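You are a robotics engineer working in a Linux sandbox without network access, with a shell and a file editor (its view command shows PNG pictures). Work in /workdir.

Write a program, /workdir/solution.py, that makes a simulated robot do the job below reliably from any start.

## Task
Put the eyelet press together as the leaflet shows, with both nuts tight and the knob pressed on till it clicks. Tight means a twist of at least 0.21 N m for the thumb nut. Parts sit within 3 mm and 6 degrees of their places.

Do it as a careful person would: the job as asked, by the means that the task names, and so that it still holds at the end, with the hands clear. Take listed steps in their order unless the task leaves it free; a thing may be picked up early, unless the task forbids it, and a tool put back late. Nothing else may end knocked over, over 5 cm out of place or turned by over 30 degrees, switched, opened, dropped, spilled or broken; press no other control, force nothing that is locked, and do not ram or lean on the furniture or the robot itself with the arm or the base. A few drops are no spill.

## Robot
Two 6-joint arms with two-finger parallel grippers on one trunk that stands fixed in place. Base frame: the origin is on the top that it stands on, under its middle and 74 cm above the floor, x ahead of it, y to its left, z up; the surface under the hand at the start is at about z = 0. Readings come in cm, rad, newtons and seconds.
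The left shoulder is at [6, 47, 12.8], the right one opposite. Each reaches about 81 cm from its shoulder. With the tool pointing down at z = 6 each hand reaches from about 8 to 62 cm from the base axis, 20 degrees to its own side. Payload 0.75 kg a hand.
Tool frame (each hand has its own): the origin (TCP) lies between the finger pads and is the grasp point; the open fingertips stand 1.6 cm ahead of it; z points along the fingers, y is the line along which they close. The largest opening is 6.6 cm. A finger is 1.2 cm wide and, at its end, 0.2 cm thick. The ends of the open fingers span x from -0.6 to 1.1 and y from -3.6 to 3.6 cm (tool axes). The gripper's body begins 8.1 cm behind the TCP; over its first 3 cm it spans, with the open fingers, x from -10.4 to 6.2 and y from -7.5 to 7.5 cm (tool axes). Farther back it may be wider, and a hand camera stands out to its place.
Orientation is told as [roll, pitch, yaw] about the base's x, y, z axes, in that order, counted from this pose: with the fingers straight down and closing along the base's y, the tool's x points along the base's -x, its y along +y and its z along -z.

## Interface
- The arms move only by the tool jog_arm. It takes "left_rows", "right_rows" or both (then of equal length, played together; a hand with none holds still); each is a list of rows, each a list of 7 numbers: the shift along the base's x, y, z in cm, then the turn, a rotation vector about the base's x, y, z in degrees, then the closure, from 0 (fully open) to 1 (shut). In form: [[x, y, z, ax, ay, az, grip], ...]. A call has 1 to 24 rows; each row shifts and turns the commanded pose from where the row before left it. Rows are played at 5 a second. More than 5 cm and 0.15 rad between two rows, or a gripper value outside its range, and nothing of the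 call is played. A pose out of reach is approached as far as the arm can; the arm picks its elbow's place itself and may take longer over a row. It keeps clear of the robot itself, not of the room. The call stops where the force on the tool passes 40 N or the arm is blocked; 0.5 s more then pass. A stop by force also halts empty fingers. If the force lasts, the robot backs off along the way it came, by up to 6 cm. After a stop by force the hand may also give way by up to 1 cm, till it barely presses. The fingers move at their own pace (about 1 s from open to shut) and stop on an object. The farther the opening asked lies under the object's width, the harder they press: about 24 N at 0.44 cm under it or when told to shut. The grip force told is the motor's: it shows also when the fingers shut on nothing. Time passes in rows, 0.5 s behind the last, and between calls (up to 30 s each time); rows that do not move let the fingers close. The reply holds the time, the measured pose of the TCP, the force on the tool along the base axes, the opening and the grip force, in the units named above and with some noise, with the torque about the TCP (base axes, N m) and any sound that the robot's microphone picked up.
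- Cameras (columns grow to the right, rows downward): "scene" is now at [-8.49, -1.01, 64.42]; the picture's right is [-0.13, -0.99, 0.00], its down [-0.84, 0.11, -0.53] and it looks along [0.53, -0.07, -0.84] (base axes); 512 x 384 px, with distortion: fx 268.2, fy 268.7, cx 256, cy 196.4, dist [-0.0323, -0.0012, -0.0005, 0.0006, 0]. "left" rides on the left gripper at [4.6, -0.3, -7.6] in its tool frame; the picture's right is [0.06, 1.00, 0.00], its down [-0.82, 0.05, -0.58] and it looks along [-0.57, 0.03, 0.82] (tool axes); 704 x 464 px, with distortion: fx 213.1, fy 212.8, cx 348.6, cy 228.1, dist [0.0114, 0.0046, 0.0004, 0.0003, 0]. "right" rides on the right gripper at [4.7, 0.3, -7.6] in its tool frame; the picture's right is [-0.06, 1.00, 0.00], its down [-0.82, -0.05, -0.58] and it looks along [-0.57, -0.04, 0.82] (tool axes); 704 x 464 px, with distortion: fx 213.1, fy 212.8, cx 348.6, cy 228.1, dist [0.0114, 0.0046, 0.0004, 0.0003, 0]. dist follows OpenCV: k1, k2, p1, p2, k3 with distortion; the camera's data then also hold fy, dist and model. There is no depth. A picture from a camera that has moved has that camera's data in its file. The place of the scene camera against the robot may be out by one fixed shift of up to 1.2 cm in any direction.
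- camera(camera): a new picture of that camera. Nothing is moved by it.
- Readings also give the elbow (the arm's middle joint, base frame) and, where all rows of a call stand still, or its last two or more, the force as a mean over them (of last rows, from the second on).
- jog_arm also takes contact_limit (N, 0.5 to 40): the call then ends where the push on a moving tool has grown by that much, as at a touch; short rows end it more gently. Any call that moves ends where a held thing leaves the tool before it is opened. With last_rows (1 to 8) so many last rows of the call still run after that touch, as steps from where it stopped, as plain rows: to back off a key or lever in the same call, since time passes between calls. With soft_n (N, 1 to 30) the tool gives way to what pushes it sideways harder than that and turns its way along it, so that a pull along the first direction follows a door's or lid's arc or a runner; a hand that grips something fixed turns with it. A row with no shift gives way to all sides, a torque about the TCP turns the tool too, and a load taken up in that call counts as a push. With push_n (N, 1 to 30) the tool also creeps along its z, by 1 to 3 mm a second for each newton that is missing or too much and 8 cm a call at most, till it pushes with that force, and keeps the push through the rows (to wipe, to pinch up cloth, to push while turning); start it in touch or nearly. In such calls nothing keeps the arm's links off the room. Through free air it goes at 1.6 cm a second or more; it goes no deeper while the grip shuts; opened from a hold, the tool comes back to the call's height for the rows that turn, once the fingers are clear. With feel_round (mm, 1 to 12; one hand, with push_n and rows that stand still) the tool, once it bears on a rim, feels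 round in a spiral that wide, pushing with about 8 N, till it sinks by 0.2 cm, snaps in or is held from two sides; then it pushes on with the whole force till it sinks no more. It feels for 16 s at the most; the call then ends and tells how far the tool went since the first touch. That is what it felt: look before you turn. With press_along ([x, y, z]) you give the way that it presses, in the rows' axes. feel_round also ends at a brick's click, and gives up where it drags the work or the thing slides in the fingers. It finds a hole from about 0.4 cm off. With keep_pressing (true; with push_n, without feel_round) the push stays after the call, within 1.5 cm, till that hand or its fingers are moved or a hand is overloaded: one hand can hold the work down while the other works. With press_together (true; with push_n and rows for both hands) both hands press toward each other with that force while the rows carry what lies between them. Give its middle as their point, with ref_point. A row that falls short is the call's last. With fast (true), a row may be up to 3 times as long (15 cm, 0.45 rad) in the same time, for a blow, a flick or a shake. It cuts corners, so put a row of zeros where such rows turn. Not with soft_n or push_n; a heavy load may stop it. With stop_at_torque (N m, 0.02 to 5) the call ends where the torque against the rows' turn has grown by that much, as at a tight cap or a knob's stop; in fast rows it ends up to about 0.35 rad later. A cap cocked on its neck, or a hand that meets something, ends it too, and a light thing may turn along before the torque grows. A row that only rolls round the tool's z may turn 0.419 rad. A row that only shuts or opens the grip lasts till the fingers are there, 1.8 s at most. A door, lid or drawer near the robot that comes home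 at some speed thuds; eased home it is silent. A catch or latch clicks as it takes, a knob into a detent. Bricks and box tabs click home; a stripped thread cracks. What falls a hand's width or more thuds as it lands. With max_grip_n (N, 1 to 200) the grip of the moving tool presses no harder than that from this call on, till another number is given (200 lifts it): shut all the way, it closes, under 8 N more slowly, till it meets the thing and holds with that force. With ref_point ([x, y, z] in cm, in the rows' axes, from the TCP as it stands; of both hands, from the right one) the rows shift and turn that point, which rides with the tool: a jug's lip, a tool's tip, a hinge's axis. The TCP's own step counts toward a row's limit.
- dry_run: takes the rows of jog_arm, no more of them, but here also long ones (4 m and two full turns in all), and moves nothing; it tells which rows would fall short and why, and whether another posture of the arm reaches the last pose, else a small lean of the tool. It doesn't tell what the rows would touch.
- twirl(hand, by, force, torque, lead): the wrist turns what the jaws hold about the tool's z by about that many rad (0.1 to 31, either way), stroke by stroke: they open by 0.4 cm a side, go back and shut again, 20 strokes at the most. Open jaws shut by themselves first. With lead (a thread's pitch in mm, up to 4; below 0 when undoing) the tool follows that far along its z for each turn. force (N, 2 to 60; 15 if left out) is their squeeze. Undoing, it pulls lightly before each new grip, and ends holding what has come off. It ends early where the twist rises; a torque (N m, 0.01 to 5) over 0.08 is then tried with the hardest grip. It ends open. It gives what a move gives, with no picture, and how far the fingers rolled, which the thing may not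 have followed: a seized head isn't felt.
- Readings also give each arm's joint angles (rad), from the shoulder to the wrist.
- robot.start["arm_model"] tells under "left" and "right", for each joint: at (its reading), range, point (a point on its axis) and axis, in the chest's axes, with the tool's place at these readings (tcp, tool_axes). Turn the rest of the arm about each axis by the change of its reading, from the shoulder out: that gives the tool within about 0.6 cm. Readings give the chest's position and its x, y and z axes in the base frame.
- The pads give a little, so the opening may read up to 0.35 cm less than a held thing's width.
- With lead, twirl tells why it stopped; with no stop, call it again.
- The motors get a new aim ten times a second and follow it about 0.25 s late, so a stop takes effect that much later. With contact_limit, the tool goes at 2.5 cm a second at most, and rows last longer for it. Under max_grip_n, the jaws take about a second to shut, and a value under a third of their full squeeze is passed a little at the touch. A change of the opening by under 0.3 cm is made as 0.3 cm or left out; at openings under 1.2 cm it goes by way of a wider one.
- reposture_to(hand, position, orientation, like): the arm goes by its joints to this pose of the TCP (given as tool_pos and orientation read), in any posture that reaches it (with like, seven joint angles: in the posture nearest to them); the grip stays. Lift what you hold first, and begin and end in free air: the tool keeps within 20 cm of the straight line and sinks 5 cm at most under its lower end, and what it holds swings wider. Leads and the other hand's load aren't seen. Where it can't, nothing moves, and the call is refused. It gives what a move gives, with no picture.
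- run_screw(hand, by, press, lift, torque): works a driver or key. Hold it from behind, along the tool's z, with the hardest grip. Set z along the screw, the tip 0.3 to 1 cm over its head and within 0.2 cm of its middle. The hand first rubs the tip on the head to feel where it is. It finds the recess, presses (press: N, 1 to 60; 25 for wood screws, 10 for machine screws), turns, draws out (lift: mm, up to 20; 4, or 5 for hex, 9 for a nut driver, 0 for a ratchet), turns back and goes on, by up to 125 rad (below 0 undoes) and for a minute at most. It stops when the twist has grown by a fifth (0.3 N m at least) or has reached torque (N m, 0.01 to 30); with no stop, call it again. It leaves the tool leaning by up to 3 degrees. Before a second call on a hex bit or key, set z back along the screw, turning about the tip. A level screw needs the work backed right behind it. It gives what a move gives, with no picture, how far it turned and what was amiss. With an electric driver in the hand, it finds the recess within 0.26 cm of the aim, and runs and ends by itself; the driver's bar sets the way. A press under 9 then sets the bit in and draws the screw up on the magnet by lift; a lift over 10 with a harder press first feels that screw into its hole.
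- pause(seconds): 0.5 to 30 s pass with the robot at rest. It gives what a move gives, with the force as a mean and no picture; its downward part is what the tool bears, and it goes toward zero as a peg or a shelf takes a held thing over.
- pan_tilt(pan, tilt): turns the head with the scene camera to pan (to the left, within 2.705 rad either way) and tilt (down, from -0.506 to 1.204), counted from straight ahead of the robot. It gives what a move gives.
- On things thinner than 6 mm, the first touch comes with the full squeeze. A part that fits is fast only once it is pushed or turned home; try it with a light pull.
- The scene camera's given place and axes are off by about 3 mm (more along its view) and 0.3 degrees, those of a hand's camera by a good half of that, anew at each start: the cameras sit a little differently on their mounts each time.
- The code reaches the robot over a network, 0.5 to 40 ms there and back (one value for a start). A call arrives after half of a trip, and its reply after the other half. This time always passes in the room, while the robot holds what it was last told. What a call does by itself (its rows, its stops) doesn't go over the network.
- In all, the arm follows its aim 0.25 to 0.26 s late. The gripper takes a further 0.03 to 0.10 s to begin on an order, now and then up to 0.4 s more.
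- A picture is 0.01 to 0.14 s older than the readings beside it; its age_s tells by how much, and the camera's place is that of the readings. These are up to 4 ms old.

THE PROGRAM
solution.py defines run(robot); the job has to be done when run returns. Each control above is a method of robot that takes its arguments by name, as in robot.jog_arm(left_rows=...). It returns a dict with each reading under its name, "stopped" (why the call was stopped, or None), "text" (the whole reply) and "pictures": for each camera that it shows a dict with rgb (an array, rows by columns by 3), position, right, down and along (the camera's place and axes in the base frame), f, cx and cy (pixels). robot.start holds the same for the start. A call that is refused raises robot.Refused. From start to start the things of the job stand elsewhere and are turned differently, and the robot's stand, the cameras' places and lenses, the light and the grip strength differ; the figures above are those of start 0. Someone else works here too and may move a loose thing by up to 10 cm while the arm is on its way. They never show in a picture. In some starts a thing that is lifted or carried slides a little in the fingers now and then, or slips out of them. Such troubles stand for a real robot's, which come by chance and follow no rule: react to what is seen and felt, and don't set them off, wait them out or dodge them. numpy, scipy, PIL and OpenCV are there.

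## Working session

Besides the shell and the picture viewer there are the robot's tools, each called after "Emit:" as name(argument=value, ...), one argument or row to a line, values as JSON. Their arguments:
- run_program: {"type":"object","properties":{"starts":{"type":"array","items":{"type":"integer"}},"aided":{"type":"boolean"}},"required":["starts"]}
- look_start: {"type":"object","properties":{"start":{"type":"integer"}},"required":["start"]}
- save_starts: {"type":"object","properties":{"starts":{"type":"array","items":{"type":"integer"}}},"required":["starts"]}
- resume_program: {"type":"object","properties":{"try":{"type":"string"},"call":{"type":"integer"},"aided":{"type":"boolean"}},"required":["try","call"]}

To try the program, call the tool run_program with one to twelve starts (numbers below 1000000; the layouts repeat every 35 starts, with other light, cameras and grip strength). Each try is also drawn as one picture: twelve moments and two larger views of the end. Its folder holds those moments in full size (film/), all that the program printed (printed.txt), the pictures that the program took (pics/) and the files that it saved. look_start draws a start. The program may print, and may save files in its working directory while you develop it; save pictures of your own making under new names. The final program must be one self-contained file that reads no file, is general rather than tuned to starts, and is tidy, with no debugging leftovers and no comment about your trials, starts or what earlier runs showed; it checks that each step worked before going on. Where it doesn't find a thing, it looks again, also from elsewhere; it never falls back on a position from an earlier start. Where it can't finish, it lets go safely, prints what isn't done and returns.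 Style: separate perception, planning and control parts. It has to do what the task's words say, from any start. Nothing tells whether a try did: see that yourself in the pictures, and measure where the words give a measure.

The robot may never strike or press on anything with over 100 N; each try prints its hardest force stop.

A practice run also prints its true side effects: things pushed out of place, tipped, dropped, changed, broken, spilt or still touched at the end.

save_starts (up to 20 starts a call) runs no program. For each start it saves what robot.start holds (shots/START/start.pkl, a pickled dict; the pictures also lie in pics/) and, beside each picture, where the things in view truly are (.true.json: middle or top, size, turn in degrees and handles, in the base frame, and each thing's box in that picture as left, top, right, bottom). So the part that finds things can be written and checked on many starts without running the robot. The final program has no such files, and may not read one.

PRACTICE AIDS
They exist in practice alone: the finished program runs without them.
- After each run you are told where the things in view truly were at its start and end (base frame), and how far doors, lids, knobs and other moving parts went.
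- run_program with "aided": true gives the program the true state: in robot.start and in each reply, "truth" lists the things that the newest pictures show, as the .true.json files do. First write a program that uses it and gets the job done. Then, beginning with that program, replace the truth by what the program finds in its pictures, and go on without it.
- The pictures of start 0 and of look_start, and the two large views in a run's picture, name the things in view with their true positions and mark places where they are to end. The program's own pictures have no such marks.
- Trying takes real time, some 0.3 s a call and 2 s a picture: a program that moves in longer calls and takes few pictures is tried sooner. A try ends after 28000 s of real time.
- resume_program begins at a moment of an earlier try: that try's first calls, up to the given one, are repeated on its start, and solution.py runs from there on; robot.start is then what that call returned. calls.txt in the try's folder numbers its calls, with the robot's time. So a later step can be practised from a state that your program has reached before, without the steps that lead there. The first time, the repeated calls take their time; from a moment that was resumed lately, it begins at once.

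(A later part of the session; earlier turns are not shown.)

```bash
cd /workdir && cat src/e_world.py
```

```text
# ======================================================================================
# Perception, second half: what lies where.
# ======================================================================================

# Tints as log(red / green) and log(blue / green), once the board has been scaled to BOARD_RGB.
BOARD_RGB = np.array([190, 155, 110])
PALETTE = {
    "bench": [(0.18, -0.31), (0.3, -0.5), (-0.24, -0.17), (-0.08, -0.28)],
    "brass": [(0.03, -0.55), (0.25, -0.9), (0.45, -1.3)],
    "orange": [(0.55, -0.65)],
    "red": [(0.9, -0.15)],
    "blue": [(-0.27, 0.25)],
    "grey": [(0.03, -0.08)],
}
COLOURS = list(PALETTE)
BENCH_X, BENCH_Y = (-37, 35), (-58, 58)     # where parts are looked for, in the frame of the bed


class ColourMap:
    """The colour of every pixel of a view, out of the palette; -1 where known things explain it."""

    def __init__(self, view, board, scenery):
        self.view = view
        wood = list(itertools.product(np.arange(*BOARD_X), np.arange(*BOARD_Y), [0.05]))
        wood = apply(board.pose, wood)
        wood = view.image[self.pixels(wood[view.shows(wood, scenery)])]
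        rgb = view.image * (BOARD_RGB / np.median(wood + 1, 0) if len(wood) else 1) + 8
        tints = np.log(rgb[..., ::2] / rgb[..., 1:2])
        distances = [np.min([norm(tints - tint, axis=2) for tint in PALETTE[name]], 0)
                     for name in COLOURS]
        self.colour, self.brightness = np.argmin(distances, 0).astype(np.int8), rgb[..., 1]

        coarse = np.stack(np.meshgrid(*(np.arange(1.5, n, 4) for n in view.size)), axis=-1)
        ground = view.on_level(coarse, 0)
        explained = np.zeros((len(ground), len(COLOURS)), bool)
        explained[(TABLE.distance(ground) > 0.1) | ~view.shows(ground, [])] = True
        for body in scenery:
            covered = body.hides(view.eye, ground, 0.3 + body.berth)
            explained |= np.outer(covered, np.isin(COLOURS, body.colours))
        rows, columns = np.indices(self.colour.shape) // 4
        self.colour[explained[rows * coarse.shape[1] + columns, self.colour]] = -1

    def pixels(self, points):
        """The rows and columns where points appear."""
        return tuple(np.rint(self.view.project(points)).astype(int).T[::-1])


class Space:
    """Cells of the space above the bench, joined to blobs where all views show one colour."""

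    PITCH = 0.5

    def __init__(self, maps, bed, scenery):
        ticks = [np.arange(*span, self.PITCH) for span in (BENCH_X, BENCH_Y, (-0.6, 6))]
        self.frame = bed.pose @ pose([each[0] for each in ticks])
        size = [len(each) for each in ticks]
        cells = np.indices(size).reshape(3, -1).T
        points = apply(self.frame, self.PITCH * cells)
        votes = np.zeros((len(points), len(COLOURS) + 1), np.int8)
        for each in maps:
            seen = np.flatnonzero(votes[:, 0] < 4)
            seen = seen[each.view.shows(points[seen], scenery)]
            votes[seen, each.colour[each.pixels(points[seen])]] += 1
        votes = votes[:, :-1]
        colour = votes.argmax(1) * (votes.max(1) >= np.maximum(0.66 * votes.sum(1), 2))
        for body in scenery:
            filled = np.flatnonzero(colour)
            colour[filled[body.distance(points[filled]) < 0.25]] = 0
        self.blobs = []
        for index, name in enumerate(COLOURS[1:], 1):
            own = cells[colour == index]
            count, labels = cv2.connectedComponents(np.uint8((colour == index).reshape(size).any(2)))
            blobs = (own[labels[own[:, 0], own[:, 1]] == label] for label in range(1, count))
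            self.blobs += [(name, blob) for blob in blobs if len(blob) >= 5]

    def placements(self, kind, blob):
        """Poses in which a part takes in much of a blob: the best for each rest, and the next best."""
        strides = np.array([512 * 64, 64, 1])
        found = []
        for rank, rest in enumerate(kind.rests):
            for R in kind.attitudes(rest, 15):
                offsets = np.rint(kind.filling @ R.T / self.PITCH).astype(int)
                places, counts = np.unique((blob @ strides)[:, None] - (offsets - 20) @ strides,
                                           return_counts=True)
                best = places[counts >= 0.93 * counts.max(), None] // strides % [512, 512, 64] - 20
                cell = best[norm(best - best.mean(0), axis=1).argmin()]
                at = self.frame @ pose(self.PITCH * cell - R @ kind.shape.middle, R)
                found.append((counts.max() / len(offsets), rank, at))
        found.sort(key=lambda each: -each[0])
        ranks = [rank for _, rank, _ in found]
        return [(share, at) for i, (share, rank, at) in enumerate(found) if i < 3 or ranks.index(rank) == i]


class World:
    """What is known of the work place. The bed fixes the frame, even if its board slides."""

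    def __init__(self):
        self.bed = self.board = self.leaflet = self.surroundings = None
        self.parts = [Part(step.kind) for step in LEAFLET]
        self.seated = []

    @property
    def fixture(self):
        return [self.bed, self.board, *self.seated]

    @property
    def things(self):
        return [self.bed, self.board, self.leaflet, *(p for p in self.parts if p.pose is not None)]

    def place_bed(self, at):
        self.bed = Body(bed_shape(), at, colours=("blue",))
        self.board = Body(board_shape(), at, colours=())
        self.leaflet = Body(leaflet_shape(), at @ pose([23.7, 0, -BOARD_TOP]), 0.8, COLOURS[1:])
        self.surroundings = Body(surroundings_shape(), at, 0.5, COLOURS[1:])

    def fix(self, part):
        """Count a part as seated; it is then known well enough to be passed closely."""
        self.seated.append(part)
        part.berth = self.bed.berth

    def host(self, step):
        return next((part for part in self.seated if part.kind is step.host), None)

    def seat(self, step):
        """Where a step's part belongs, given how its host sits."""
        if step.host is None:
            return self.bed.pose @ step.seat
        hosts_seat = next(earlier.seat for earlier in LEAFLET if earlier.kind is step.host)
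        return self.host(step).pose @ inv(hosts_seat) @ step.seat

    def register(self, view, doubt):
        """Refine a view's pose on the bed, the board and the seated parts."""
        return Alignment(view, [view], self.fixture, self.things, doubt, 4).search().refine()

    def refit(self, part, views, *guesses):
        """Fit a part from guesses, each a pose and its covariance; later ones have to be clearly better.

        Returns the share of its edges that the views bear out.
        """
        part.pose = guesses[0][0]
        if part.kind is SPRING:
            views = views + [view.stripes(part) for view in views]
        fits = []
        for part.pose, covariance in guesses:
            fit = Alignment(part, views, [part], self.things, covariance, 2).search().refine()
            fits.append((fit.agreement - 0.07 * bool(fits), fit.agreement, part.pose))
        _, agreement, part.pose = max(fits, key=lambda fit: fit[0])
        return agreement
```

```bash
cd /workdir && cat src/f_plan.py
```

```text
# ======================================================================================
# Planning: clear routes, grasps, and where the free hand watches from.
# ======================================================================================

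class Mishap(Exception):
    """A step went otherwise than planned."""


class Obstacles:
    """Things to keep clear of. Room is the gap beyond a thing's berth, told up to AMPLE."""

    AMPLE = 3.0

    def __init__(self, bodies):
        self.bodies = bodies
        self.skeletons = [body.skeleton for body in bodies]
        self.reach = np.array([[body.berth + self.AMPLE] for body in bodies])
        self.low = np.array([points.min(0) for points in self.skeletons]) - self.reach
        self.high = np.array([points.max(0) for points in self.skeletons]) + self.reach

    def room(self, movers):
        """The room that the movers have at each obstacle."""
        room = np.full(len(self.bodies), self.AMPLE)
        for mover in movers:
            points = mover.skeleton
            low, high = points.min(0), points.max(0)
            for i in np.flatnonzero(((high > self.low) & (low < self.high)).all(1)):
                body, theirs = self.bodies[i], self.skeletons[i]
                ours = points[((points > self.low[i]) & (points < self.high[i])).all(1)]
                theirs = theirs[((theirs > low - self.reach[i]) & (theirs < high + self.reach[i])).all(1)]
                for solid, near in ((body, ours), (mover, theirs)):
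                    if len(near):
                        room[i] = min(room[i], solid.distance(near).min() - body.berth)
        return room

    def room_for_arm(self, linkage, tool, opening, load=None):
        """The same for an arm, with its own upper arm last. The load's pose is in tool axes."""
        *movers, upper_arm, _ = linkage.bodies(tool, opening)
        own = upper_arm.distance(np.vstack([body.corners for body in movers[:3]])).min() - 2.0
        if load:
            movers.append(Body(load.shape, tool @ load.pose))
        return np.r_[self.room(movers), min(own, self.AMPLE)]


def between(A, B, share):
    return nudged(A, share * gap(A, B))


def drawn_in(linkage, tool, reach):
    """The tool pose drawn level toward the shoulder till the wrist is within reach of it."""
    wrist = tool[:3, 3] - linkage.HAND * tool[:3, 2] - linkage.shoulder
    excess = norm(wrist[:2]) - math.sqrt(max(reach ** 2 - wrist[2] ** 2, 20.0 ** 2))
    return shifted(tool, -max(excess, 0) * unit(wrist * [1, 1, 0]))


class Router:
    """Finds a clear way for one arm, as one tool pose for each row; slower where it is tight."""

    MARGIN = 1.2

    def __init__(self, linkage, obstacles, opening, load):
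        self.linkage, self.obstacles, self.opening, self.load = linkage, obstacles, opening, load

    def room(self, tool):
        return self.obstacles.room_for_arm(self.linkage, tool, self.opening, self.load).min()

    def _escape(self, tool):
        """The end of the roomiest short straight move out of a tight place."""
        def roominess(end):
            rooms = [self.room(between(tool, end, share)) for share in (0.15, 0.35, 0.6, 1)]
            return min(rooms) + 0.2 * rooms[-1] - 0.05 * self.linkage.strain(end)

        directions = [tipped(azimuth, EZ) @ tipped(slant) @ EZ
                      for azimuth in range(0, 360, 45) for slant in (35, 70)]
        return max((shifted(tool, 4.5 * way) for way in (EZ, -tool[:3, 2], *directions)), key=roominess)

    def _ways_out(self, tool):
        ways, firsts = [], [[tool], [tool, shifted(tool, -5 * tool[:3, 2])]]
        if self.room(tool) < self.MARGIN:
            firsts.append([tool, self._escape(tool)])
        for first in firsts:
            ways.append(first)
            for height in (10, 16, 22, 28, 34):
                rise = height - first[-1][2, 3]
                if rise > 1:
                    high = drawn_in(self.linkage, shifted(first[-1], rise * EZ), 58.5)
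                    ways.append(first + [high])
        return ways + [way + [drawn_in(self.linkage, way[-1], 44)] for way in ways
                       if way[-1][2, 3] > 15]

    def _length(self, A, B):
        step = gap(A, B)
        return norm(step[:3]) + 10 * norm(step[3:])

    def _leg(self, A, B, needed):
        """The poses from A to B, or None if they come too near to something."""
        qa, qb = self.linkage.joints(A), self.linkage.joints(B)
        straight = norm(gap(A, B)[3:]) < 0.1 and abs(qa[0] - qb[0]) < 0.3
        shares = np.linspace(0, 1, 9)

        def at(share):
            return between(A, B, share) if straight else self.linkage.tool(qa + share * (qb - qa))

        steps = [gap(*pair) for pair in itertools.pairwise(map(at, shares))]
        lengths = np.cumsum([0] + [max(norm(s[:3]), 32 * norm(s[3:])) + 1e-6 for s in steps])
        poses, done, room = [], 0.0, self.room(A)
        while done < lengths[-1]:
            done += np.clip(1.0 + 1.3 * room, 1.0, 3.6 if self.load else 4.4)
            tool = at(np.interp(done, lengths, shares))
            room = self.room(tool)
            if room < needed(tool):
                return None
            poses.append(tool)
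        return poses

    def route(self, start, goal):
        ends = [(start, min(self.room(start), 0.1)), (goal, self.room(goal))]

        def needed(tool):
            return min(self.MARGIN, *(room - 0.15 + 0.1 * max(self._length(end, tool) - 4, 0)
                                      for end, room in ends))

        outs, ins = ([way for way in self._ways_out(end)
                      if all(self.linkage.strain(T) < np.inf for T in way[1:])]
                     for end in (start, goal))
        options = [list(itertools.pairwise(a + b[::-1])) for a in outs for b in ins]
        legs = {}
        for option in sorted(options, key=lambda pairs: sum(self._length(*p) + 1 for p in pairs)):
            keys = [A.tobytes() + B.tobytes() for A, B in option]
            if any(legs.get(key, []) is None for key in keys):
                continue
            for key, (A, B) in zip(keys, option):
                legs[key] = legs.get(key) or self._leg(A, B, needed)
                if legs[key] is None:
                    break
            else:
                return [tool for key in keys for tool in legs[key]]
        return None


PAD = np.array([0.2, 0, FINGERTIP])     # the point between the fingertips, in tool axes
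LOOK_FROM = 4.5                         # how far short of a grasp the hand takes its last look
LIFT = 1.5                              # how far a part is lifted straight up, at least
HOVER = 2.0                             # how far short of its first gate a part arrives


def backed(tool, distance):
    return shifted(tool, -distance * tool[:3, 2])


@dataclass(eq=False)
class Grasp:
    tool: np.ndarray    # in the part's frame
    width: float
    cost: float

    @property
    def wide(self):
        return self.width + 1.1

    @property
    def loose(self):
        return self.width + 0.7


@lru_cache(maxsize=None)
def grasps_of(kind):
    itself, grasps = Obstacles([Body(kind.shape, pose(), 0)]), []
    bites = ((0.3, 0.5), (0.7, 0.0), (1.2, 0.15))
    for (height, closing, width), aside, degrees, (bite, cost) in itertools.product(
            kind.holds, kind.asides, range(-180, 180, 10), bites):
        along = tipped(degrees, closing) @ (-EZ if abs(closing[2]) < 0.5 else EX)
        R = np.c_[np.cross(closing, along), closing, along]
        tool = pose(height * EZ + aside * EY - R @ (PAD - bite * EZ), R)
        bodies = [*fingers_at(tool, width + 0.1), *fingers_at(backed(tool, 2), width + 0.4),
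                  Body(GRIPPER, backed(tool, -1.5))]
        if itself.room(bodies).min() > 0:
            grasps.append(Grasp(tool, width, cost + 0.3 * aside ** 2))
    return grasps


def squared_up(part, tool, grasp):
    """The pose in which the pads leave a part as they close on it."""
    at = part.nearest_twin(part.pose, tool @ inv(grasp.tool))
    pads = at @ grasp.tool @ pose(EZ)
    aside = (tool[:3, 3] - pads[:3, 3]) @ tool[:3, 1]
    squared = nudged(pads, np.r_[aside * tool[:3, 1], rotvec(swing(pads[:3, 1], tool[:3, 1]))])
    return squared @ inv(pads) @ at


class Station:
    """A pose in which a part rests, with what it costs to hold it there in each way."""

    def __init__(self, kind, at, hands, grasps=None):
        self.pose, self.grasps = at, grasps or grasps_of(kind)
        self.hands = hands      # for each hand its linkage and its obstacles
        self.tools = np.array([[at @ S @ g.tool for S in kind.symmetries] for g in self.grasps])
        self.costs = np.full((len(hands), *self.tools.shape[:2]), np.inf)
        for grasp, twin in np.argwhere(self.tools[:, :, 2, 2] < -0.3):
            tool = self.tools[grasp, twin]
            lean = math.acos(min(-tool[2, 2], 1))
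            for hand, (linkage, _) in enumerate(hands):
                self.costs[hand, grasp, twin] = linkage.strain(tool) + lean ** 2
        self.checked = set()

    def check(self, hand, grasp):
        """Look into the best twin for a hand and grasp; False if that changes its cost."""
        way = hand, grasp, self.costs[hand, grasp].argmin()
        if way in self.checked:
            return True
        self.checked.add(way)
        self.costs[way] += self.trouble(*self.hands[hand], self.grasps[grasp], self.tools[way[1:]])
        return False

    def tool(self, hand, grasp):
        return self.tools[grasp, self.costs[hand, grasp].argmin()]

    def trouble(self, linkage, obstacles, grasp, tool):
        worst = 0.0
        for at in (tool, backed(tool, 2), backed(tool, LOOK_FROM), shifted(tool, LIFT * EZ)):
            room = obstacles.room_for_arm(linkage, at, grasp.wide).min()
            if room < 0:
                return np.inf
            worst = max(worst, 0.5 * linkage.strain(at) + 2 * max(0.4 - room, 0))
        return worst


class Seat(Station):
    """A part's place in the press."""

    def __init__(self, step, at, hands):
        super().__init__(step.kind, at, hands)
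        self.step, self.axis = step, at[:3, 2]

    def shortfall(self, linkage, obstacles, grasp, tool):
        """How far short of the seat the fingers have to let go."""
        def clear(short):
            at = shifted(tool, short * self.axis)
            return obstacles.room_for_arm(linkage, at, grasp.loose).min() > 0

        shorts = np.arange(self.step.snug, self.step.drop + 0.01, 0.2)
        return next(filter(clear, shorts)) if clear(shorts[-1]) else np.inf

    def trouble(self, linkage, obstacles, grasp, tool):
        short = self.shortfall(linkage, obstacles, grasp, tool)
        if short == np.inf:
            return np.inf
        worst = 0.0
        for at in (backed(shifted(tool, short * self.axis), 2),
                   shifted(tool, (self.step.gates[0] + HOVER) * self.axis)):
            if obstacles.room_for_arm(linkage, at, grasp.loose).min() < 0:
                return np.inf
            worst = max(worst, linkage.strain(at))
        return 0.5 * worst + short


def levelled(part):
    """The pose of a part that leans a little, set level, as the pads will do; else its own."""
    up = part.pose[2, :3]
    level = max((rest[2] @ turn for rest in part.kind.rests[:2] for turn in part.kind.turns),
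                key=lambda way: way @ up)
    turn = swing(level, up) if angle_between(level, up) < 20 * DEG else np.eye(3)
    return part.pose @ pose(part.shape.middle - turn @ part.shape.middle, turn)


def free_places(kind, rests, bed, obstacles):
    """Poses in which a part can be set down on the board, clear of everything else."""
    places = []
    for x, y in itertools.product((-8, 2, 12), (-31, -22, -14, -6, 6, 14, 22, 31)):
        for rotation in (R for rest in rests for R in kind.attitudes(rest, 45)):
            at = kind.resting(rotation, apply(bed.pose, [x, y, 0]))
            if obstacles.room([Body(kind.shape, shifted(at, 0.8 * EZ))]).min() > 0.6:
                places.append(at)
    return places


@dataclass(eq=False)
class Move:
    """Taking a part and leaving it elsewhere."""

    hand: int
    grasp: Grasp
    take: np.ndarray    # the tool's poses
    leave: np.ndarray
    target: Station


def first_move(sources, stops, seat, regrasps):
    """The first move of the cheapest way from a source to the seat with so many regrasps at stops."""
    grasp_costs = np.array([grasp.cost for grasp in seat.grasps])
    best = {station: station.costs.min(2) for station in (*sources, *stops, seat)}
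    for _ in range(6000):
        layers = [sources, *[stops] * regrasps, [seat]]
        arrived, trail = np.zeros(1), []
        for here, there in itertools.pairwise(layers):
            taking, leaving = (np.array([best[s] + grasp_costs / 2 for s in layer]).reshape(len(layer), -1)
                               for layer in (here, there))
            holding = arrived[:, None] + taking
            total = holding.min(0) + leaving
            arrived = total.min(1)
            trail.append((here, there, holding.argmin(0), total.argmin(1)))
        if arrived[0] == np.inf:
            return None
        index, sound = 0, True
        for here, there, came_from, held_by in reversed(trail):
            way = divmod(held_by[index], len(grasp_costs))
            target, index = there[index], came_from[held_by[index]]
            for station in (target, here[index]):
                sound &= station.check(*way)
                best[station][way] = station.costs[way].min()
        if sound:
            take, leave = sources[index].tool(*way), target.tool(*way)
            return Move(way[0], seat.grasps[way[1]], take, leave, target)
    return None


def easiest_stop(stops, hand):
    """The best of some stations for a hand that can only keep its one grasp."""
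    while stops := [stop for stop in stops if stop.costs[hand].min() < np.inf]:
        stop = min(stops, key=lambda each: each.costs[hand].min())
        if stop.check(hand, 0):
            return stop
    return None


class HoleSearch:
    """Where to try next for a hole that may lie a little off the place where it was seen."""

    DOUBT, CAPTURE = 0.08, 0.07

    def __init__(self, axis):
        ticks = np.linspace(-0.24, 0.24, 13)
        self.places = np.array(list(itertools.product(ticks, ticks, [0]))) @ swing(EZ, axis).T
        self.axis = axis
        self.belief = self._near(np.zeros(3), self.DOUBT)

    def _near(self, offset, width):
        return np.exp(-(np.cross(self.places - offset, self.axis) ** 2).sum(1) / (2 * width ** 2))

    def best(self):
        return max(self.places, key=lambda place: self.belief @ self._near(place, self.CAPTURE))

    def missed_at(self, offset):
        self.belief *= 1 - 0.9 * self._near(offset, self.CAPTURE)


def gazing(eye, target, mount):
    """The tool pose whose camera is at eye and has the target just beyond the fingertips."""
    sight = unit(target - eye)
    across = unit(np.cross(EZ, sight))
    along = tipped(22, across) @ sight
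    R = np.c_[np.cross(across, along), across, along]
    return pose(eye - R @ mount[:3, 3], R)


def vantages(arm, obstacles, target, merit):
    """Tool poses from which to watch a target, the best first; merit rates a pose from 0 to 1."""
    options = [(-0.25, arm.pose)]
    for azimuth, pitch, distance in itertools.product(range(0, 360, 15), (12, 25, 40, 55), (16, 20, 26)):
        eye = target + distance * tipped(azimuth, EZ) @ tipped(-pitch) @ EX
        tool = gazing(eye, target, arm.mount)
        options.append((0.1 * arm.linkage.strain(tool), tool))
    rated = [(merit(tool) * (1 - cost), tool) for cost, tool in options if cost < 0.6]
    for _, tool in sorted(rated, key=lambda option: -option[0]):
        if obstacles.room_for_arm(arm.linkage, tool, arm.opening).min() > 1.0:
            yield tool
```

```bash
cd /workdir && cat src/g_control.py
```

```text
# ======================================================================================
# Control: one arm with its gripper and camera.
# ======================================================================================

class Arm:
    """Moves a hand to true poses, making up for the soft joints' sag and friction."""

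    def __init__(self, robot, name):
        self.robot, self.name = robot, name
        self.side = 1 if name == "left" else -1
        self.linkage = Linkage(self.side)
        self.deviation = Deviation(self.linkage)
        self.held, self.load = None, None   # the part in the fingers, and its body in tool axes
        self.q = self.picture = self.read_mount = self.mount = None
        self.sounds = []
        self._read(robot.start)
        self.closure = float(np.clip(1 - self.opening / FULL_OPENING, 0, 1))
        self._forget_command()

    @property
    def pose(self):
        return self.deviation.true_pose(self.q)

    @property
    def bodies(self):
        return self.linkage.bodies(self.pose, self.opening)

    @property
    def lag(self):
        return self.linkage.joints(self.command) - self.q

    def _read(self, reply):
        roll, pitch, yaw = reply[f"{self.name}_orientation"]
        turn = rot(EZ * yaw) @ rot(EY * pitch) @ rot(EX * roll) @ POINTING_DOWN
        angles = np.delete(reply[f"{self.name}_joint angles"], 2)
        angles[[0, 3, 5]] *= -self.side
        self._set_reading(pose(reply[f"{self.name}_tool_pos"], turn), angles)
        self.opening = reply[f"{self.name}_opening"]
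        self.twist = -turn[:, 2] @ reply[f"{self.name}_moment"]
        if reply.get("heard"):
            self.sounds.append(str(reply["heard"]))

    def _set_reading(self, tool, angles):
        """Merge the rounded readings of the tool's pose and of the joints."""
        weights = np.repeat([0.08, 1], 3)
        J = weights[:, None] * self.linkage.jacobian(angles)
        error = weights * gap(self.linkage.tool(angles), tool)
        q = angles + np.linalg.solve(J.T @ J + np.eye(6), J.T @ error)
        self.deviation.travel(0 if self.q is None else norm(q - self.q))
        self.q = q
        self.carry_along()

    def carry_along(self):
        if self.held:
            self.held.pose = self.pose @ self.load.pose

    def note_hold(self, part):
        """Take the part, where it is now, to be fixed in the fingers; None for empty fingers."""
        self.held, self.load = part, part and Body(part.shape, inv(self.pose) @ part.pose)

    def holding_at(self, at):
        """The tool pose that puts the held part at a pose, or at its nearest twin."""
        self.carry_along()
        self.held.pose = self.held.nearest_twin(self.held.pose, at)
        self.note_hold(self.held)
        return at @ inv(self.load.pose)

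    def _forget_command(self):
        self.command = self.linkage.tool(self.q + self.linkage.slack(self.q).mean(0))
        self.trim = np.zeros(6)

    def take_command(self):
        """Command the present pose outright, so that later rows count from a known one."""
        self._forget_command()
        R = self.command[:3, :3] @ POINTING_DOWN
        angles = [math.atan2(R[2, 1], R[2, 2]), -math.asin(R[2, 0]), yaw_of(R)]
        self._read(self.robot.reposture_to(hand=self.name, position=self.command[:3, 3].tolist(),
                                           orientation=angles))

    def _jog(self, commands, longest_turn=0.149, **options):
        """Play one row, or more if it is too long, to each commanded pose."""
        rows = []
        for command in commands:
            step = gap(self.command, command)
            count = int(max(norm(step[:3]) / 4.95, norm(step[3:]) / longest_turn)) + 1
            rows += [np.r_[step[:3] / count, step[3:] / count / DEG, self.closure].tolist()] * count
            self.command = command
        for first in range(0, len(rows), 24):
            reply = self.robot.jog_arm(**{f"{self.name}_rows": rows[first:first + 24]}, **options)
            self._read(reply)
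            if reply["stopped"]:
                self._forget_command()
                raise Mishap(f"the {self.name} arm stopped: {reply['stopped']}")

    def follow(self, path):
        """Go through true poses, one for each row."""
        q, lag, commands = self.deviation.joints_for(nudged(self.pose, self.trim)), self.lag, []
        for tool in path:
            before, q = q, self.deviation.joints_for(nudged(tool, self.trim))
            lag = (lag + 20 * (q - before)).clip(*self.linkage.slack(q))
            commands.append(self.linkage.tool(q + lag))
        self._jog(commands)

    def glide(self, goal, stride=0.7):
        """A short straight move."""
        start, step = self.pose, gap(self.pose, goal)
        count = int(max(norm(step[:3]), 15 * norm(step[3:])) / stride) + 1
        self.follow([between(start, goal, share) for share in np.r_[0.2, 1:count + 1] / count])

    def withdraw(self, shift):
        self.trim = np.zeros(6)
        self.glide(shifted(self.pose, shift))

    def aim(self, goal, direction, point, tolerance=0.07):
        """Come up to a pose along a direction, again and again, till a point of the tool is in line.

        Each run-up turns every joint the same way, so that what it misses by can be trimmed away.
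        """
        back = shifted(goal, -0.7 * direction)
        end = self.deviation.joints_for(goal)
        run = end - self.deviation.joints_for(back)
        run[:3] = np.copysign(np.abs(run[:3]).clip(0.007), run[:3])
        run_up = [self.deviation.true_pose(end - share * run) for share in (1, 1, 0.5, 0.15, 0)]
        for attempt in range(6):
            self.follow([back] + run_up)
            self.trim += (0.35 if self.trim.any() else 0.7) * gap(self.pose, goal).clip(-0.3, 0.3)
            miss = np.cross(apply(goal, point) - apply(self.pose, point), direction)
            if norm(miss) < tolerance * (1 + 0.15 * attempt):
                return

    def slide(self, goal, direction, stride=0.8):
        """Go on along a direction up to a pose, giving way sideways; returns how far is left."""
        while (left := gap(self.pose, goal)[:3] @ direction) > 0.1:
            start, step = self.pose, min(stride, left + 0.05)
            in_line = between(start, shifted(goal, -left * direction), 0.5)
            self.follow([shifted(in_line, share * step * direction) for share in (0.5, 1)])
            if gap(start, self.pose)[:3] @ direction < 0.5 * step:
                break
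        return gap(self.pose, goal)[:3] @ direction

    def press(self, force, point=PAD, at=None):
        """Bear on what a point of the tool touches with a force in N, which may be none at all."""
        q = self.q if at is None else self.deviation.joints_for(at)
        torques = np.r_[force, np.cross(self.pose[:3, :3] @ point, force)] @ self.linkage.jacobian(q)
        command = self.linkage.tool(q + self.linkage.slack(q).mean(0) + self.linkage.SOFTNESS * torques)
        self._jog([between(self.command, command, share) for share in (0.25, 0.5, 0.75, 1)])

    def relax(self):
        self.press(np.zeros(3))

    def set_opening(self, opening):
        closure = float(np.clip(1 - opening / FULL_OPENING, 0, 1))
        if abs(closure - self.closure) > 0.01:
            self.closure = closure
            self._jog([self.command])

    def rolled(self, tool, angle):
        """A tool pose turned about its own z till the last joint is at an angle."""
        return tool @ pose(rotation=rot((angle - self.deviation.joints_for(tool)[5]) * EZ))

    def roll(self, tool, angle, stride):
        """Turn the last joint to an angle while the others rest, in balance, at a pose."""
        q = self.deviation.joints_for(nudged(tool, self.trim))
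        rest = (q + self.linkage.slack(q).mean(0))[:5]
        angles = np.linspace(self.q[5], angle, int(abs(angle - self.q[5]) / stride) + 2)
        self._jog([self.linkage.tool(np.r_[rest, each]) for each in angles], longest_turn=0.415)

    def settle(self, goal, tolerance):
        """Trim away what the hand has drifted off a pose."""
        for _ in range(4):
            drift = gap(self.pose, goal)
            self.trim[:3] += 0.4 * drift[:3].clip(-0.3, 0.3)
            if norm(drift[:3] * [1, 1, 0.6]) < tolerance:
                return
            self.glide(goal)

    def _take_picture(self):
        self.picture = self.robot.camera(camera=self.name)["pictures"][self.name]

    def calibrate_camera(self):
        """Find the camera's true place on the hand from the fingers in its picture."""
        self._take_picture()
        self.read_mount = inv(self.linkage.tool(self.q)) @ camera_pose(self.picture)
        view = View(self.picture, self.read_mount, pose(), [])
        fingers = fingers_at(pose(), self.opening)
        Alignment(view, [view], fingers, [], spread(0.17, 0.17)).search().refine()
        self.mount = view.pose

    def view_from(self, tool, others):
        """The last picture's camera at a tool pose, with the robot's parts that may be in the way."""
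        own = self.linkage.bodies(tool, self.opening)
        return View(self.picture, tool, self.mount, own[:2] + own[4:] + others + [MAST])

    def view(self, others):
        self._take_picture()
        self._set_reading(camera_pose(self.picture) @ inv(self.read_mount), self.q)
        return self.view_from(self.pose, others)
```

```bash
cd /workdir && cat src/h_task.py
```

```text
# ======================================================================================
# The job.
# ======================================================================================

class Cell:
    """Both arms among the things: looking and getting about."""

    def __init__(self, robot):
        self.robot, self.world = robot, World()
        self.arms = [Arm(robot, "left"), Arm(robot, "right")]

    def other(self, arm):
        return self.arms[arm is self.arms[0]]

    def standing(self, *ignored):
        """Everything that stays where it is."""
        bodies = [TABLE, MAST, *(arm.bodies[-1] for arm in self.arms), self.world.surroundings,
                  *self.world.things]
        return [body for body in bodies if body not in ignored]

    def _go(self, arm, goal):
        obstacles = Obstacles(self.standing(arm.held) + self.other(arm).bodies[:-1])
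        path = Router(arm.linkage, obstacles, arm.opening, arm.load).route(arm.pose, goal)
        if path:
            arm.trim = np.zeros(6)
            arm.follow(path)
        return bool(path)

    def park(self, arm):
        goal = pose([20, 50 * arm.side, 24], tipped(-45 * arm.side, EZ) @ POINTING_DOWN)
        if not arm.held and norm(gap(arm.pose, goal)) > 2:
            self._go(arm, goal)

    def travel(self, arm, goal, *later):
        """Go to a tool pose; the other arm makes room for it and for any later poses."""
        other = self.other(arm)
        in_the_way = Obstacles(other.bodies[:-1])
        if any(in_the_way.room(arm.linkage.bodies(tool, FULL_OPENING)).min() < 1 for tool in (goal, *later)):
            self.park(other)
        if not self._go(arm, goal):
            self.park(other)
            if not self._go(arm, goal):
                raise Mishap(f"no clear way for the {arm.name} arm")

    def look(self, arm):
        """A picture from a hand, placed exactly against the bed."""
        view = arm.view(self.other(arm).bodies)
        fit = self.world.register(view, arm.deviation.doubt(arm.q))
        if fit.agreement < 0.5:
            near, view.pose = fit.agreement, arm.pose
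            fit = self.world.register(view, arm.deviation.doubt(arm.q) + spread((1, 1, 0.2), (0.5, 0.5, 1)))
            if fit.agreement < max(near + 0.1, 0.5):
                view.pose = arm.pose
                return view
            for each in self.arms:
                each.deviation.allow_slide(0.5)
        arm.deviation.learn(arm.q, view.pose, fit.information)
        arm.carry_along()
        return view

    def both_look(self):
        return [self.look(arm) for arm in self.arms]

    def watch(self, arm, target, *later):
        """Bring a free hand's camera to where it adds most to what the other hand sees."""
        worker = self.other(arm)
        swept = [body for tool in (worker.pose, *later)
                 for body in worker.linkage.bodies(tool, FULL_OPENING)]
        points = target + np.array(list(itertools.product((-1.5, 0, 1.5), repeat=3)))
        theirs = unit(target - (worker.pose @ worker.mount)[:3, 3])
        blinds = worker.bodies

        def merit(tool):
            view = arm.view_from(tool, blinds)
            sight = target - view.eye
            return (view.shows(points, [self.world.leaflet]).mean() / math.sqrt(norm(sight))
                    * norm(np.cross(unit(sight), theirs)) * norm(unit(sight)[:2]))

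        arm.set_opening(FULL_OPENING)
        for tool in itertools.islice(vantages(arm, Obstacles(self.standing() + swept), target, merit), 12):
            if norm(gap(arm.pose, tool)) < 0.1 or self._go(arm, tool):
                return


class Handler:
    """Takes up loose parts and sets them down."""

    def __init__(self, cell):
        self.cell, self.world, self.arms = cell, cell.world, cell.arms

    def hands(self, part):
        obstacles = Obstacles(self.cell.standing(part))
        return [(arm.linkage, obstacles) for arm in self.arms]

    def stops(self, part, rests, grasps=None):
        hands = self.hands(part)
        return [Station(part.kind, at, hands, grasps)
                for at in free_places(part.kind, rests, self.world.bed, hands[0][1])]

    def plan(self, step, part):
        """The next move: to the seat, or else to a stop where the part can be taken anew."""
        kind, hands = part.kind, self.hands(part)
        sources = [Station(kind, at, hands) for at in (part.pose, levelled(part))]
        seat = Seat(step, self.world.seat(step), hands)
        for regrasps in range(3):
            move = first_move(sources, self.stops(part, kind.rests[:regrasps]), seat, regrasps)
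            if move:
                return move
        raise Mishap(f"no way to take the {kind.name} to its place")

    def grip(self, arm, part, move):
        expected = part.pose
        arm.set_opening(move.grasp.wide)
        self.cell.travel(arm, backed(move.take, LOOK_FROM), move.take)
        views = [self.cell.look(arm)]
        if self.world.refit(part, views, (expected, spread((0.4, 0.4, 0.06), (0.2, 0.2, 3)))) < 0.4:
            raise Mishap(f"the {part.kind.name} is not where it was")
        take = part.nearest_twin(part.pose, expected) @ inv(expected) @ move.take
        arm.glide(backed(take, 3.0))
        arm.aim(backed(take, 2.3), take[:3, 2], PAD, 0.15)
        arm.slide(take, take[:3, 2], 1.3)
        arm.set_opening(0)
        if abs(arm.opening + 0.15 - move.grasp.width) > 0.4:
            raise Mishap(f"the fingers missed the {part.kind.name}")
        part.pose = squared_up(part, arm.pose, move.grasp)
        arm.note_hold(part)

    def lift(self, arm, direction=EZ):
        """Draw the held part straight out of whatever it lies on or in."""
        part = arm.held
        obstacles = Obstacles(self.cell.standing(part))
        clear = (way for way in np.arange(LIFT, 14, 0.5)
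                 if obstacles.room([Body(part.shape, shifted(part.pose, (way - 0.8) * direction))]).min() > -0.1)
        arm.withdraw(next(clear, LIFT) * direction)

    def measure_hold(self, arm):
        part, pads = arm.held, arm.pose @ pose(EZ)
        views = self.cell.both_look()
        as_taken = spread_in(pads, part.pose, (0.1, 0.07, 0.1), (0.2, 0.35, 0.2))
        slid = spread_in(pads, part.pose, (0.5, 0.08, 0.5), (0.7, 8, 0.7))
        if self.world.refit(part, views, (part.pose, as_taken), (part.pose, slid)) < 0.3:
            raise Mishap(f"the {part.kind.name} has moved in the fingers")
        arm.note_hold(part)

    def line_up(self, arm, at):
        """Bring the held part to a pose nearby, by sight."""
        for _ in range(3):
            self.measure_hold(arm)
            ready = arm.holding_at(at)
            turn = norm(gap(arm.pose, ready)[3:])
            if turn > 6 * DEG:
                self.cell.travel(arm, ready)
            else:
                arm.glide(ready)
            if turn < 3 * DEG:
                return

    def let_go(self, arm):
        arm.note_hold(None)
        arm.set_opening(arm.opening + 0.85)
        arm.withdraw(-3 * arm.pose[:3, 2])

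    def set_down(self, arm, stop, tool):
        part = arm.held
        self.cell.travel(arm, shifted(tool, LIFT * EZ), tool)
        self.cell.watch(self.cell.other(arm), part.middle, tool)
        self.line_up(arm, shifted(stop.pose, 1.2 * EZ))
        arm.aim(arm.holding_at(shifted(stop.pose, 0.5 * EZ)), -EZ, PAD, 0.15)
        arm.slide(arm.holding_at(shifted(stop.pose, -0.15 * EZ)), -EZ, 0.4)
        self.let_go(arm)
        if self.world.refit(part, self.cell.both_look(), (stop.pose, spread((0.3, 0.3, 0.05), (0.2, 0.2, 3)))) < 0.4:
            raise Mishap(f"the {part.kind.name} did not stay where it was put")

    def put_aside(self, arm):
        """Set the held part down wherever that is easiest with the present hold."""
        part, hand = arm.held, self.arms.index(arm)
        grasps = [Grasp(inv(arm.load.pose), arm.opening, 0)]
        for rest in part.kind.rests:
            stop = easiest_stop(self.stops(part, [rest], grasps), hand)
            if stop:
                return self.set_down(arm, stop, stop.tool(hand, 0))
        raise Mishap(f"no place to set the {part.kind.name} down")


class Assembler:
    """Does the steps of the leaflet, checking each."""

    ATTEMPTS = 7
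    TIGHT = 0.21        # N m
    LEAD = 0.02         # how far a nut advances for each rad

    def __init__(self, cell):
        self.cell, self.world, self.arms = cell, cell.world, cell.arms
        self.handler = Handler(cell)
        self.clicked = False

    def thread(self, arm, step, gate):
        """Get the part's leading end through a gate, by gentle tries."""
        seat = self.world.seat(step)
        axis, search = seat[:3, 2], HoleSearch(seat[:3, 2])
        for attempt in range(12):
            if attempt % 3 == 0:
                self.handler.line_up(arm, shifted(seat, (gate + 1.0) * axis))
            before, within = (arm.holding_at(shifted(seat, (gate + way) * axis + search.best()))
                              for way in (0.3, -0.4))
            arm.aim(before, -axis, arm.load.pose[:3, 3])
            if arm.slide(within, -axis) < 0.18:
                return
            search.missed_at(gap(seat, arm.held.pose)[:3])
            arm.glide(shifted(arm.pose, 0.6 * axis))
        raise Mishap(f"the {step.kind.name} would not go in")

    def run_in(self, arm, step, short):
        """Slide a threaded part on till it is a given way short of its seat."""
        seat = self.world.seat(step)
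        for attempt in range(4):
            if attempt == 2:
                self.handler.measure_hold(arm)
            left = arm.slide(arm.holding_at(seat @ pose((short - 0.08) * EZ)), -seat[:3, 2])
            if left < 0.26:
                return
        raise Mishap(f"the {step.kind.name} stuck {left:.1f} cm short")

    def insert(self, arm, step, move):
        seat = move.target
        release = seat.shortfall(*seat.hands[move.hand], move.grasp, move.leave)
        self.cell.travel(arm, shifted(move.leave, (step.gates[0] + HOVER) * seat.axis), move.leave)
        for gate, stop in zip(step.gates, [gate + 0.9 for gate in step.gates[1:]] + [release]):
            self.cell.watch(self.cell.other(arm), apply(seat.pose, gate * EZ), move.leave)
            self.thread(arm, step, gate)
            self.run_in(arm, step, stop)

    def come_down(self, arm, tool, opening):
        """Bring empty fingers to a pose on the press, along their own axis."""
        arm.set_opening(opening)
        self.cell.travel(arm, backed(tool, 2.5))
        self.cell.look(arm)
        arm.aim(backed(tool, 1.3), tool[:3, 2], PAD, 0.1)
        arm.slide(tool, tool[:3, 2], 0.7)

    def stroke(self, arm, tool, angles, limit):
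        """Grip a nut and roll the wrist through some angles, till the twist passes a limit.

        Returns the twists felt, and whether the nut held the hand back.
        """
        tool = arm.rolled(tool, angles[0])
        arm.roll(tool, angles[0], 0.41)
        arm.settle(tool, 0.11)
        arm.set_opening(0)
        if abs(arm.opening - 2.6) > 0.4:
            raise Mishap("the fingers missed the thumb nut")
        twists, held_back = [], False
        for angle in angles[1:]:
            arm.roll(tool, angle, 0.25)
            twists.append(arm.twist)
            held_back = arm.twist > limit or norm(gap(tool, arm.pose)[:2]) > 0.35
            if held_back:
                break
        arm.set_opening(3.9)
        return twists, held_back

    def tighten(self, step):
        """Run a nut down, then twist it till the twist, less the friction of running, is enough."""
        seat = self.world.seat(step)
        arm = min(self.arms, key=lambda each: norm(each.linkage.shoulder - seat[:3, 3]))
        last = arm.rolled(seat @ pose((0.6 + FINGERTIP) * EZ, POINTING_DOWN), 0)
        self.cell.park(self.cell.other(arm))
        self.come_down(arm, backed(last, step.snug), 3.9)
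        left, running = step.snug, []
        for _ in range(14):
            angles = np.linspace(-2.8, 2.8, 5 if left > 0.12 else 15)
            twists, held_back = self.stroke(arm, backed(last, max(left - 0.05, 0)), angles, 0.27)
            left -= self.LEAD * (angles[len(twists)] - angles[0])
            running += twists[:-1]
            if held_back:
                peak = max(max(self.stroke(arm, last, 0.06 * np.arange(8), np.inf)[0]) for _ in range(2))
                twist = peak - np.median(running or [0.1])
                print(f"thumb nut twisted to {twist:.2f} N m")
                if twist >= self.TIGHT:
                    arm.settle(last @ pose(rotation=rot(arm.q[5] * EZ)), 0.2)
                    return arm.withdraw(4 * EZ)
        raise Mishap("the thumb nut did not get tight")

    def press_till_click(self, arm, axis, point, forces):
        start = arm.pose
        for force in forces:
            if not self.heard_click():
                sunk = gap(start, arm.pose)[:3] @ axis
                arm.press(-force * axis, point, shifted(start, sunk * axis))
        arm.relax()

    def heard_click(self):
        return any("snap" in sound or "click" in sound for arm in self.arms for sound in arm.sounds)

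    def press_knob(self, step):
        """Press a knob that rests on its rod with the tips of the shut fingers."""
        seat = self.world.seat(step)
        top = seat @ pose((step.snug + 2 * KNOB.shape.middle[2]) * EZ, POINTING_DOWN)
        options = [(arm, top @ pose(rotation=tipped(yaw, EZ) @ tipped(lean)) @ pose(-PAD), lean)
                   for arm in self.arms for yaw in range(0, 360, 30) for lean in (0, 15, 30, -15, -30)]
        arm, tool, _ = min(options, key=lambda o: o[0].linkage.strain(backed(o[1], 3)) + abs(o[2]) / 30)
        self.come_down(arm, tool, 0)
        self.press_till_click(arm, seat[:3, 2], PAD, (6, 12, 17, 22, 27, 32))
        arm.withdraw(3 * EZ)
        if not self.heard_click():
            raise Mishap("the lever knob did not click")

    def check_seat(self, step, part, short=0.0):
        seat = self.world.seat(step) @ pose(short * EZ)
        agreement = self.world.refit(part, self.cell.both_look(), (seat, spread(0.1, 0.5)))
        error = gap(seat, part.nearest_twin(part.pose, seat))
        if agreement < 0.3 or norm(error[:3]) > 0.25 or norm(error[3:]) > 5 * DEG:
            raise Mishap(f"the {part.kind.name} does not sit in its place")

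    def bring(self, step, part):
        """Take a loose part to its seat, with stops on the way where it needs another grasp."""
        for _ in range(4):
            move = self.handler.plan(step, part)
            arm = self.arms[move.hand]
            self.handler.grip(arm, part, move)
            self.handler.lift(arm)
            if isinstance(move.target, Seat):
                for each in self.arms:
                    each.sounds.clear()
                self.insert(arm, step, move)
                if step.kind is KNOB:
                    self.press_till_click(arm, move.target.axis, arm.load.middle, (6, 11, 15, 18, 21))
                return self.handler.let_go(arm)
            self.handler.set_down(arm, move.target, move.leave)
        raise Mishap(f"the {part.kind.name} could not be brought to its place")

    def finish(self, step, part):
        if step.kind is NUT:
            self.check_seat(step, part, step.snug)
            self.tighten(step)
        if step.kind is KNOB and not self.heard_click():
            self.check_seat(step, part, step.snug)
            self.press_knob(step)
        self.check_seat(step, part)
        self.world.fix(part)

    def recover(self, step, part):
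        """Free both hands after a mishap."""
        for arm in self.arms:
            if arm.held and arm.opening > 0.4:
                self.handler.lift(arm)
                self.handler.put_aside(arm)
            elif arm.held or arm.closure == 1:
                self.handler.let_go(arm)
            arm.take_command()
        self.cell.search(part)

    def do(self, step):
        part = next(p for p in self.world.parts if p.kind is step.kind and p not in self.world.seated)
        for attempt in range(self.ATTEMPTS):
            try:
                if attempt:
                    self.recover(step, part)
                self.bring(step, part)
                return self.finish(step, part)
            except Mishap as mishap:
                print(f"{mishap}; trying again")
        raise Mishap(f"the {step.kind.name} could not be fitted")
```

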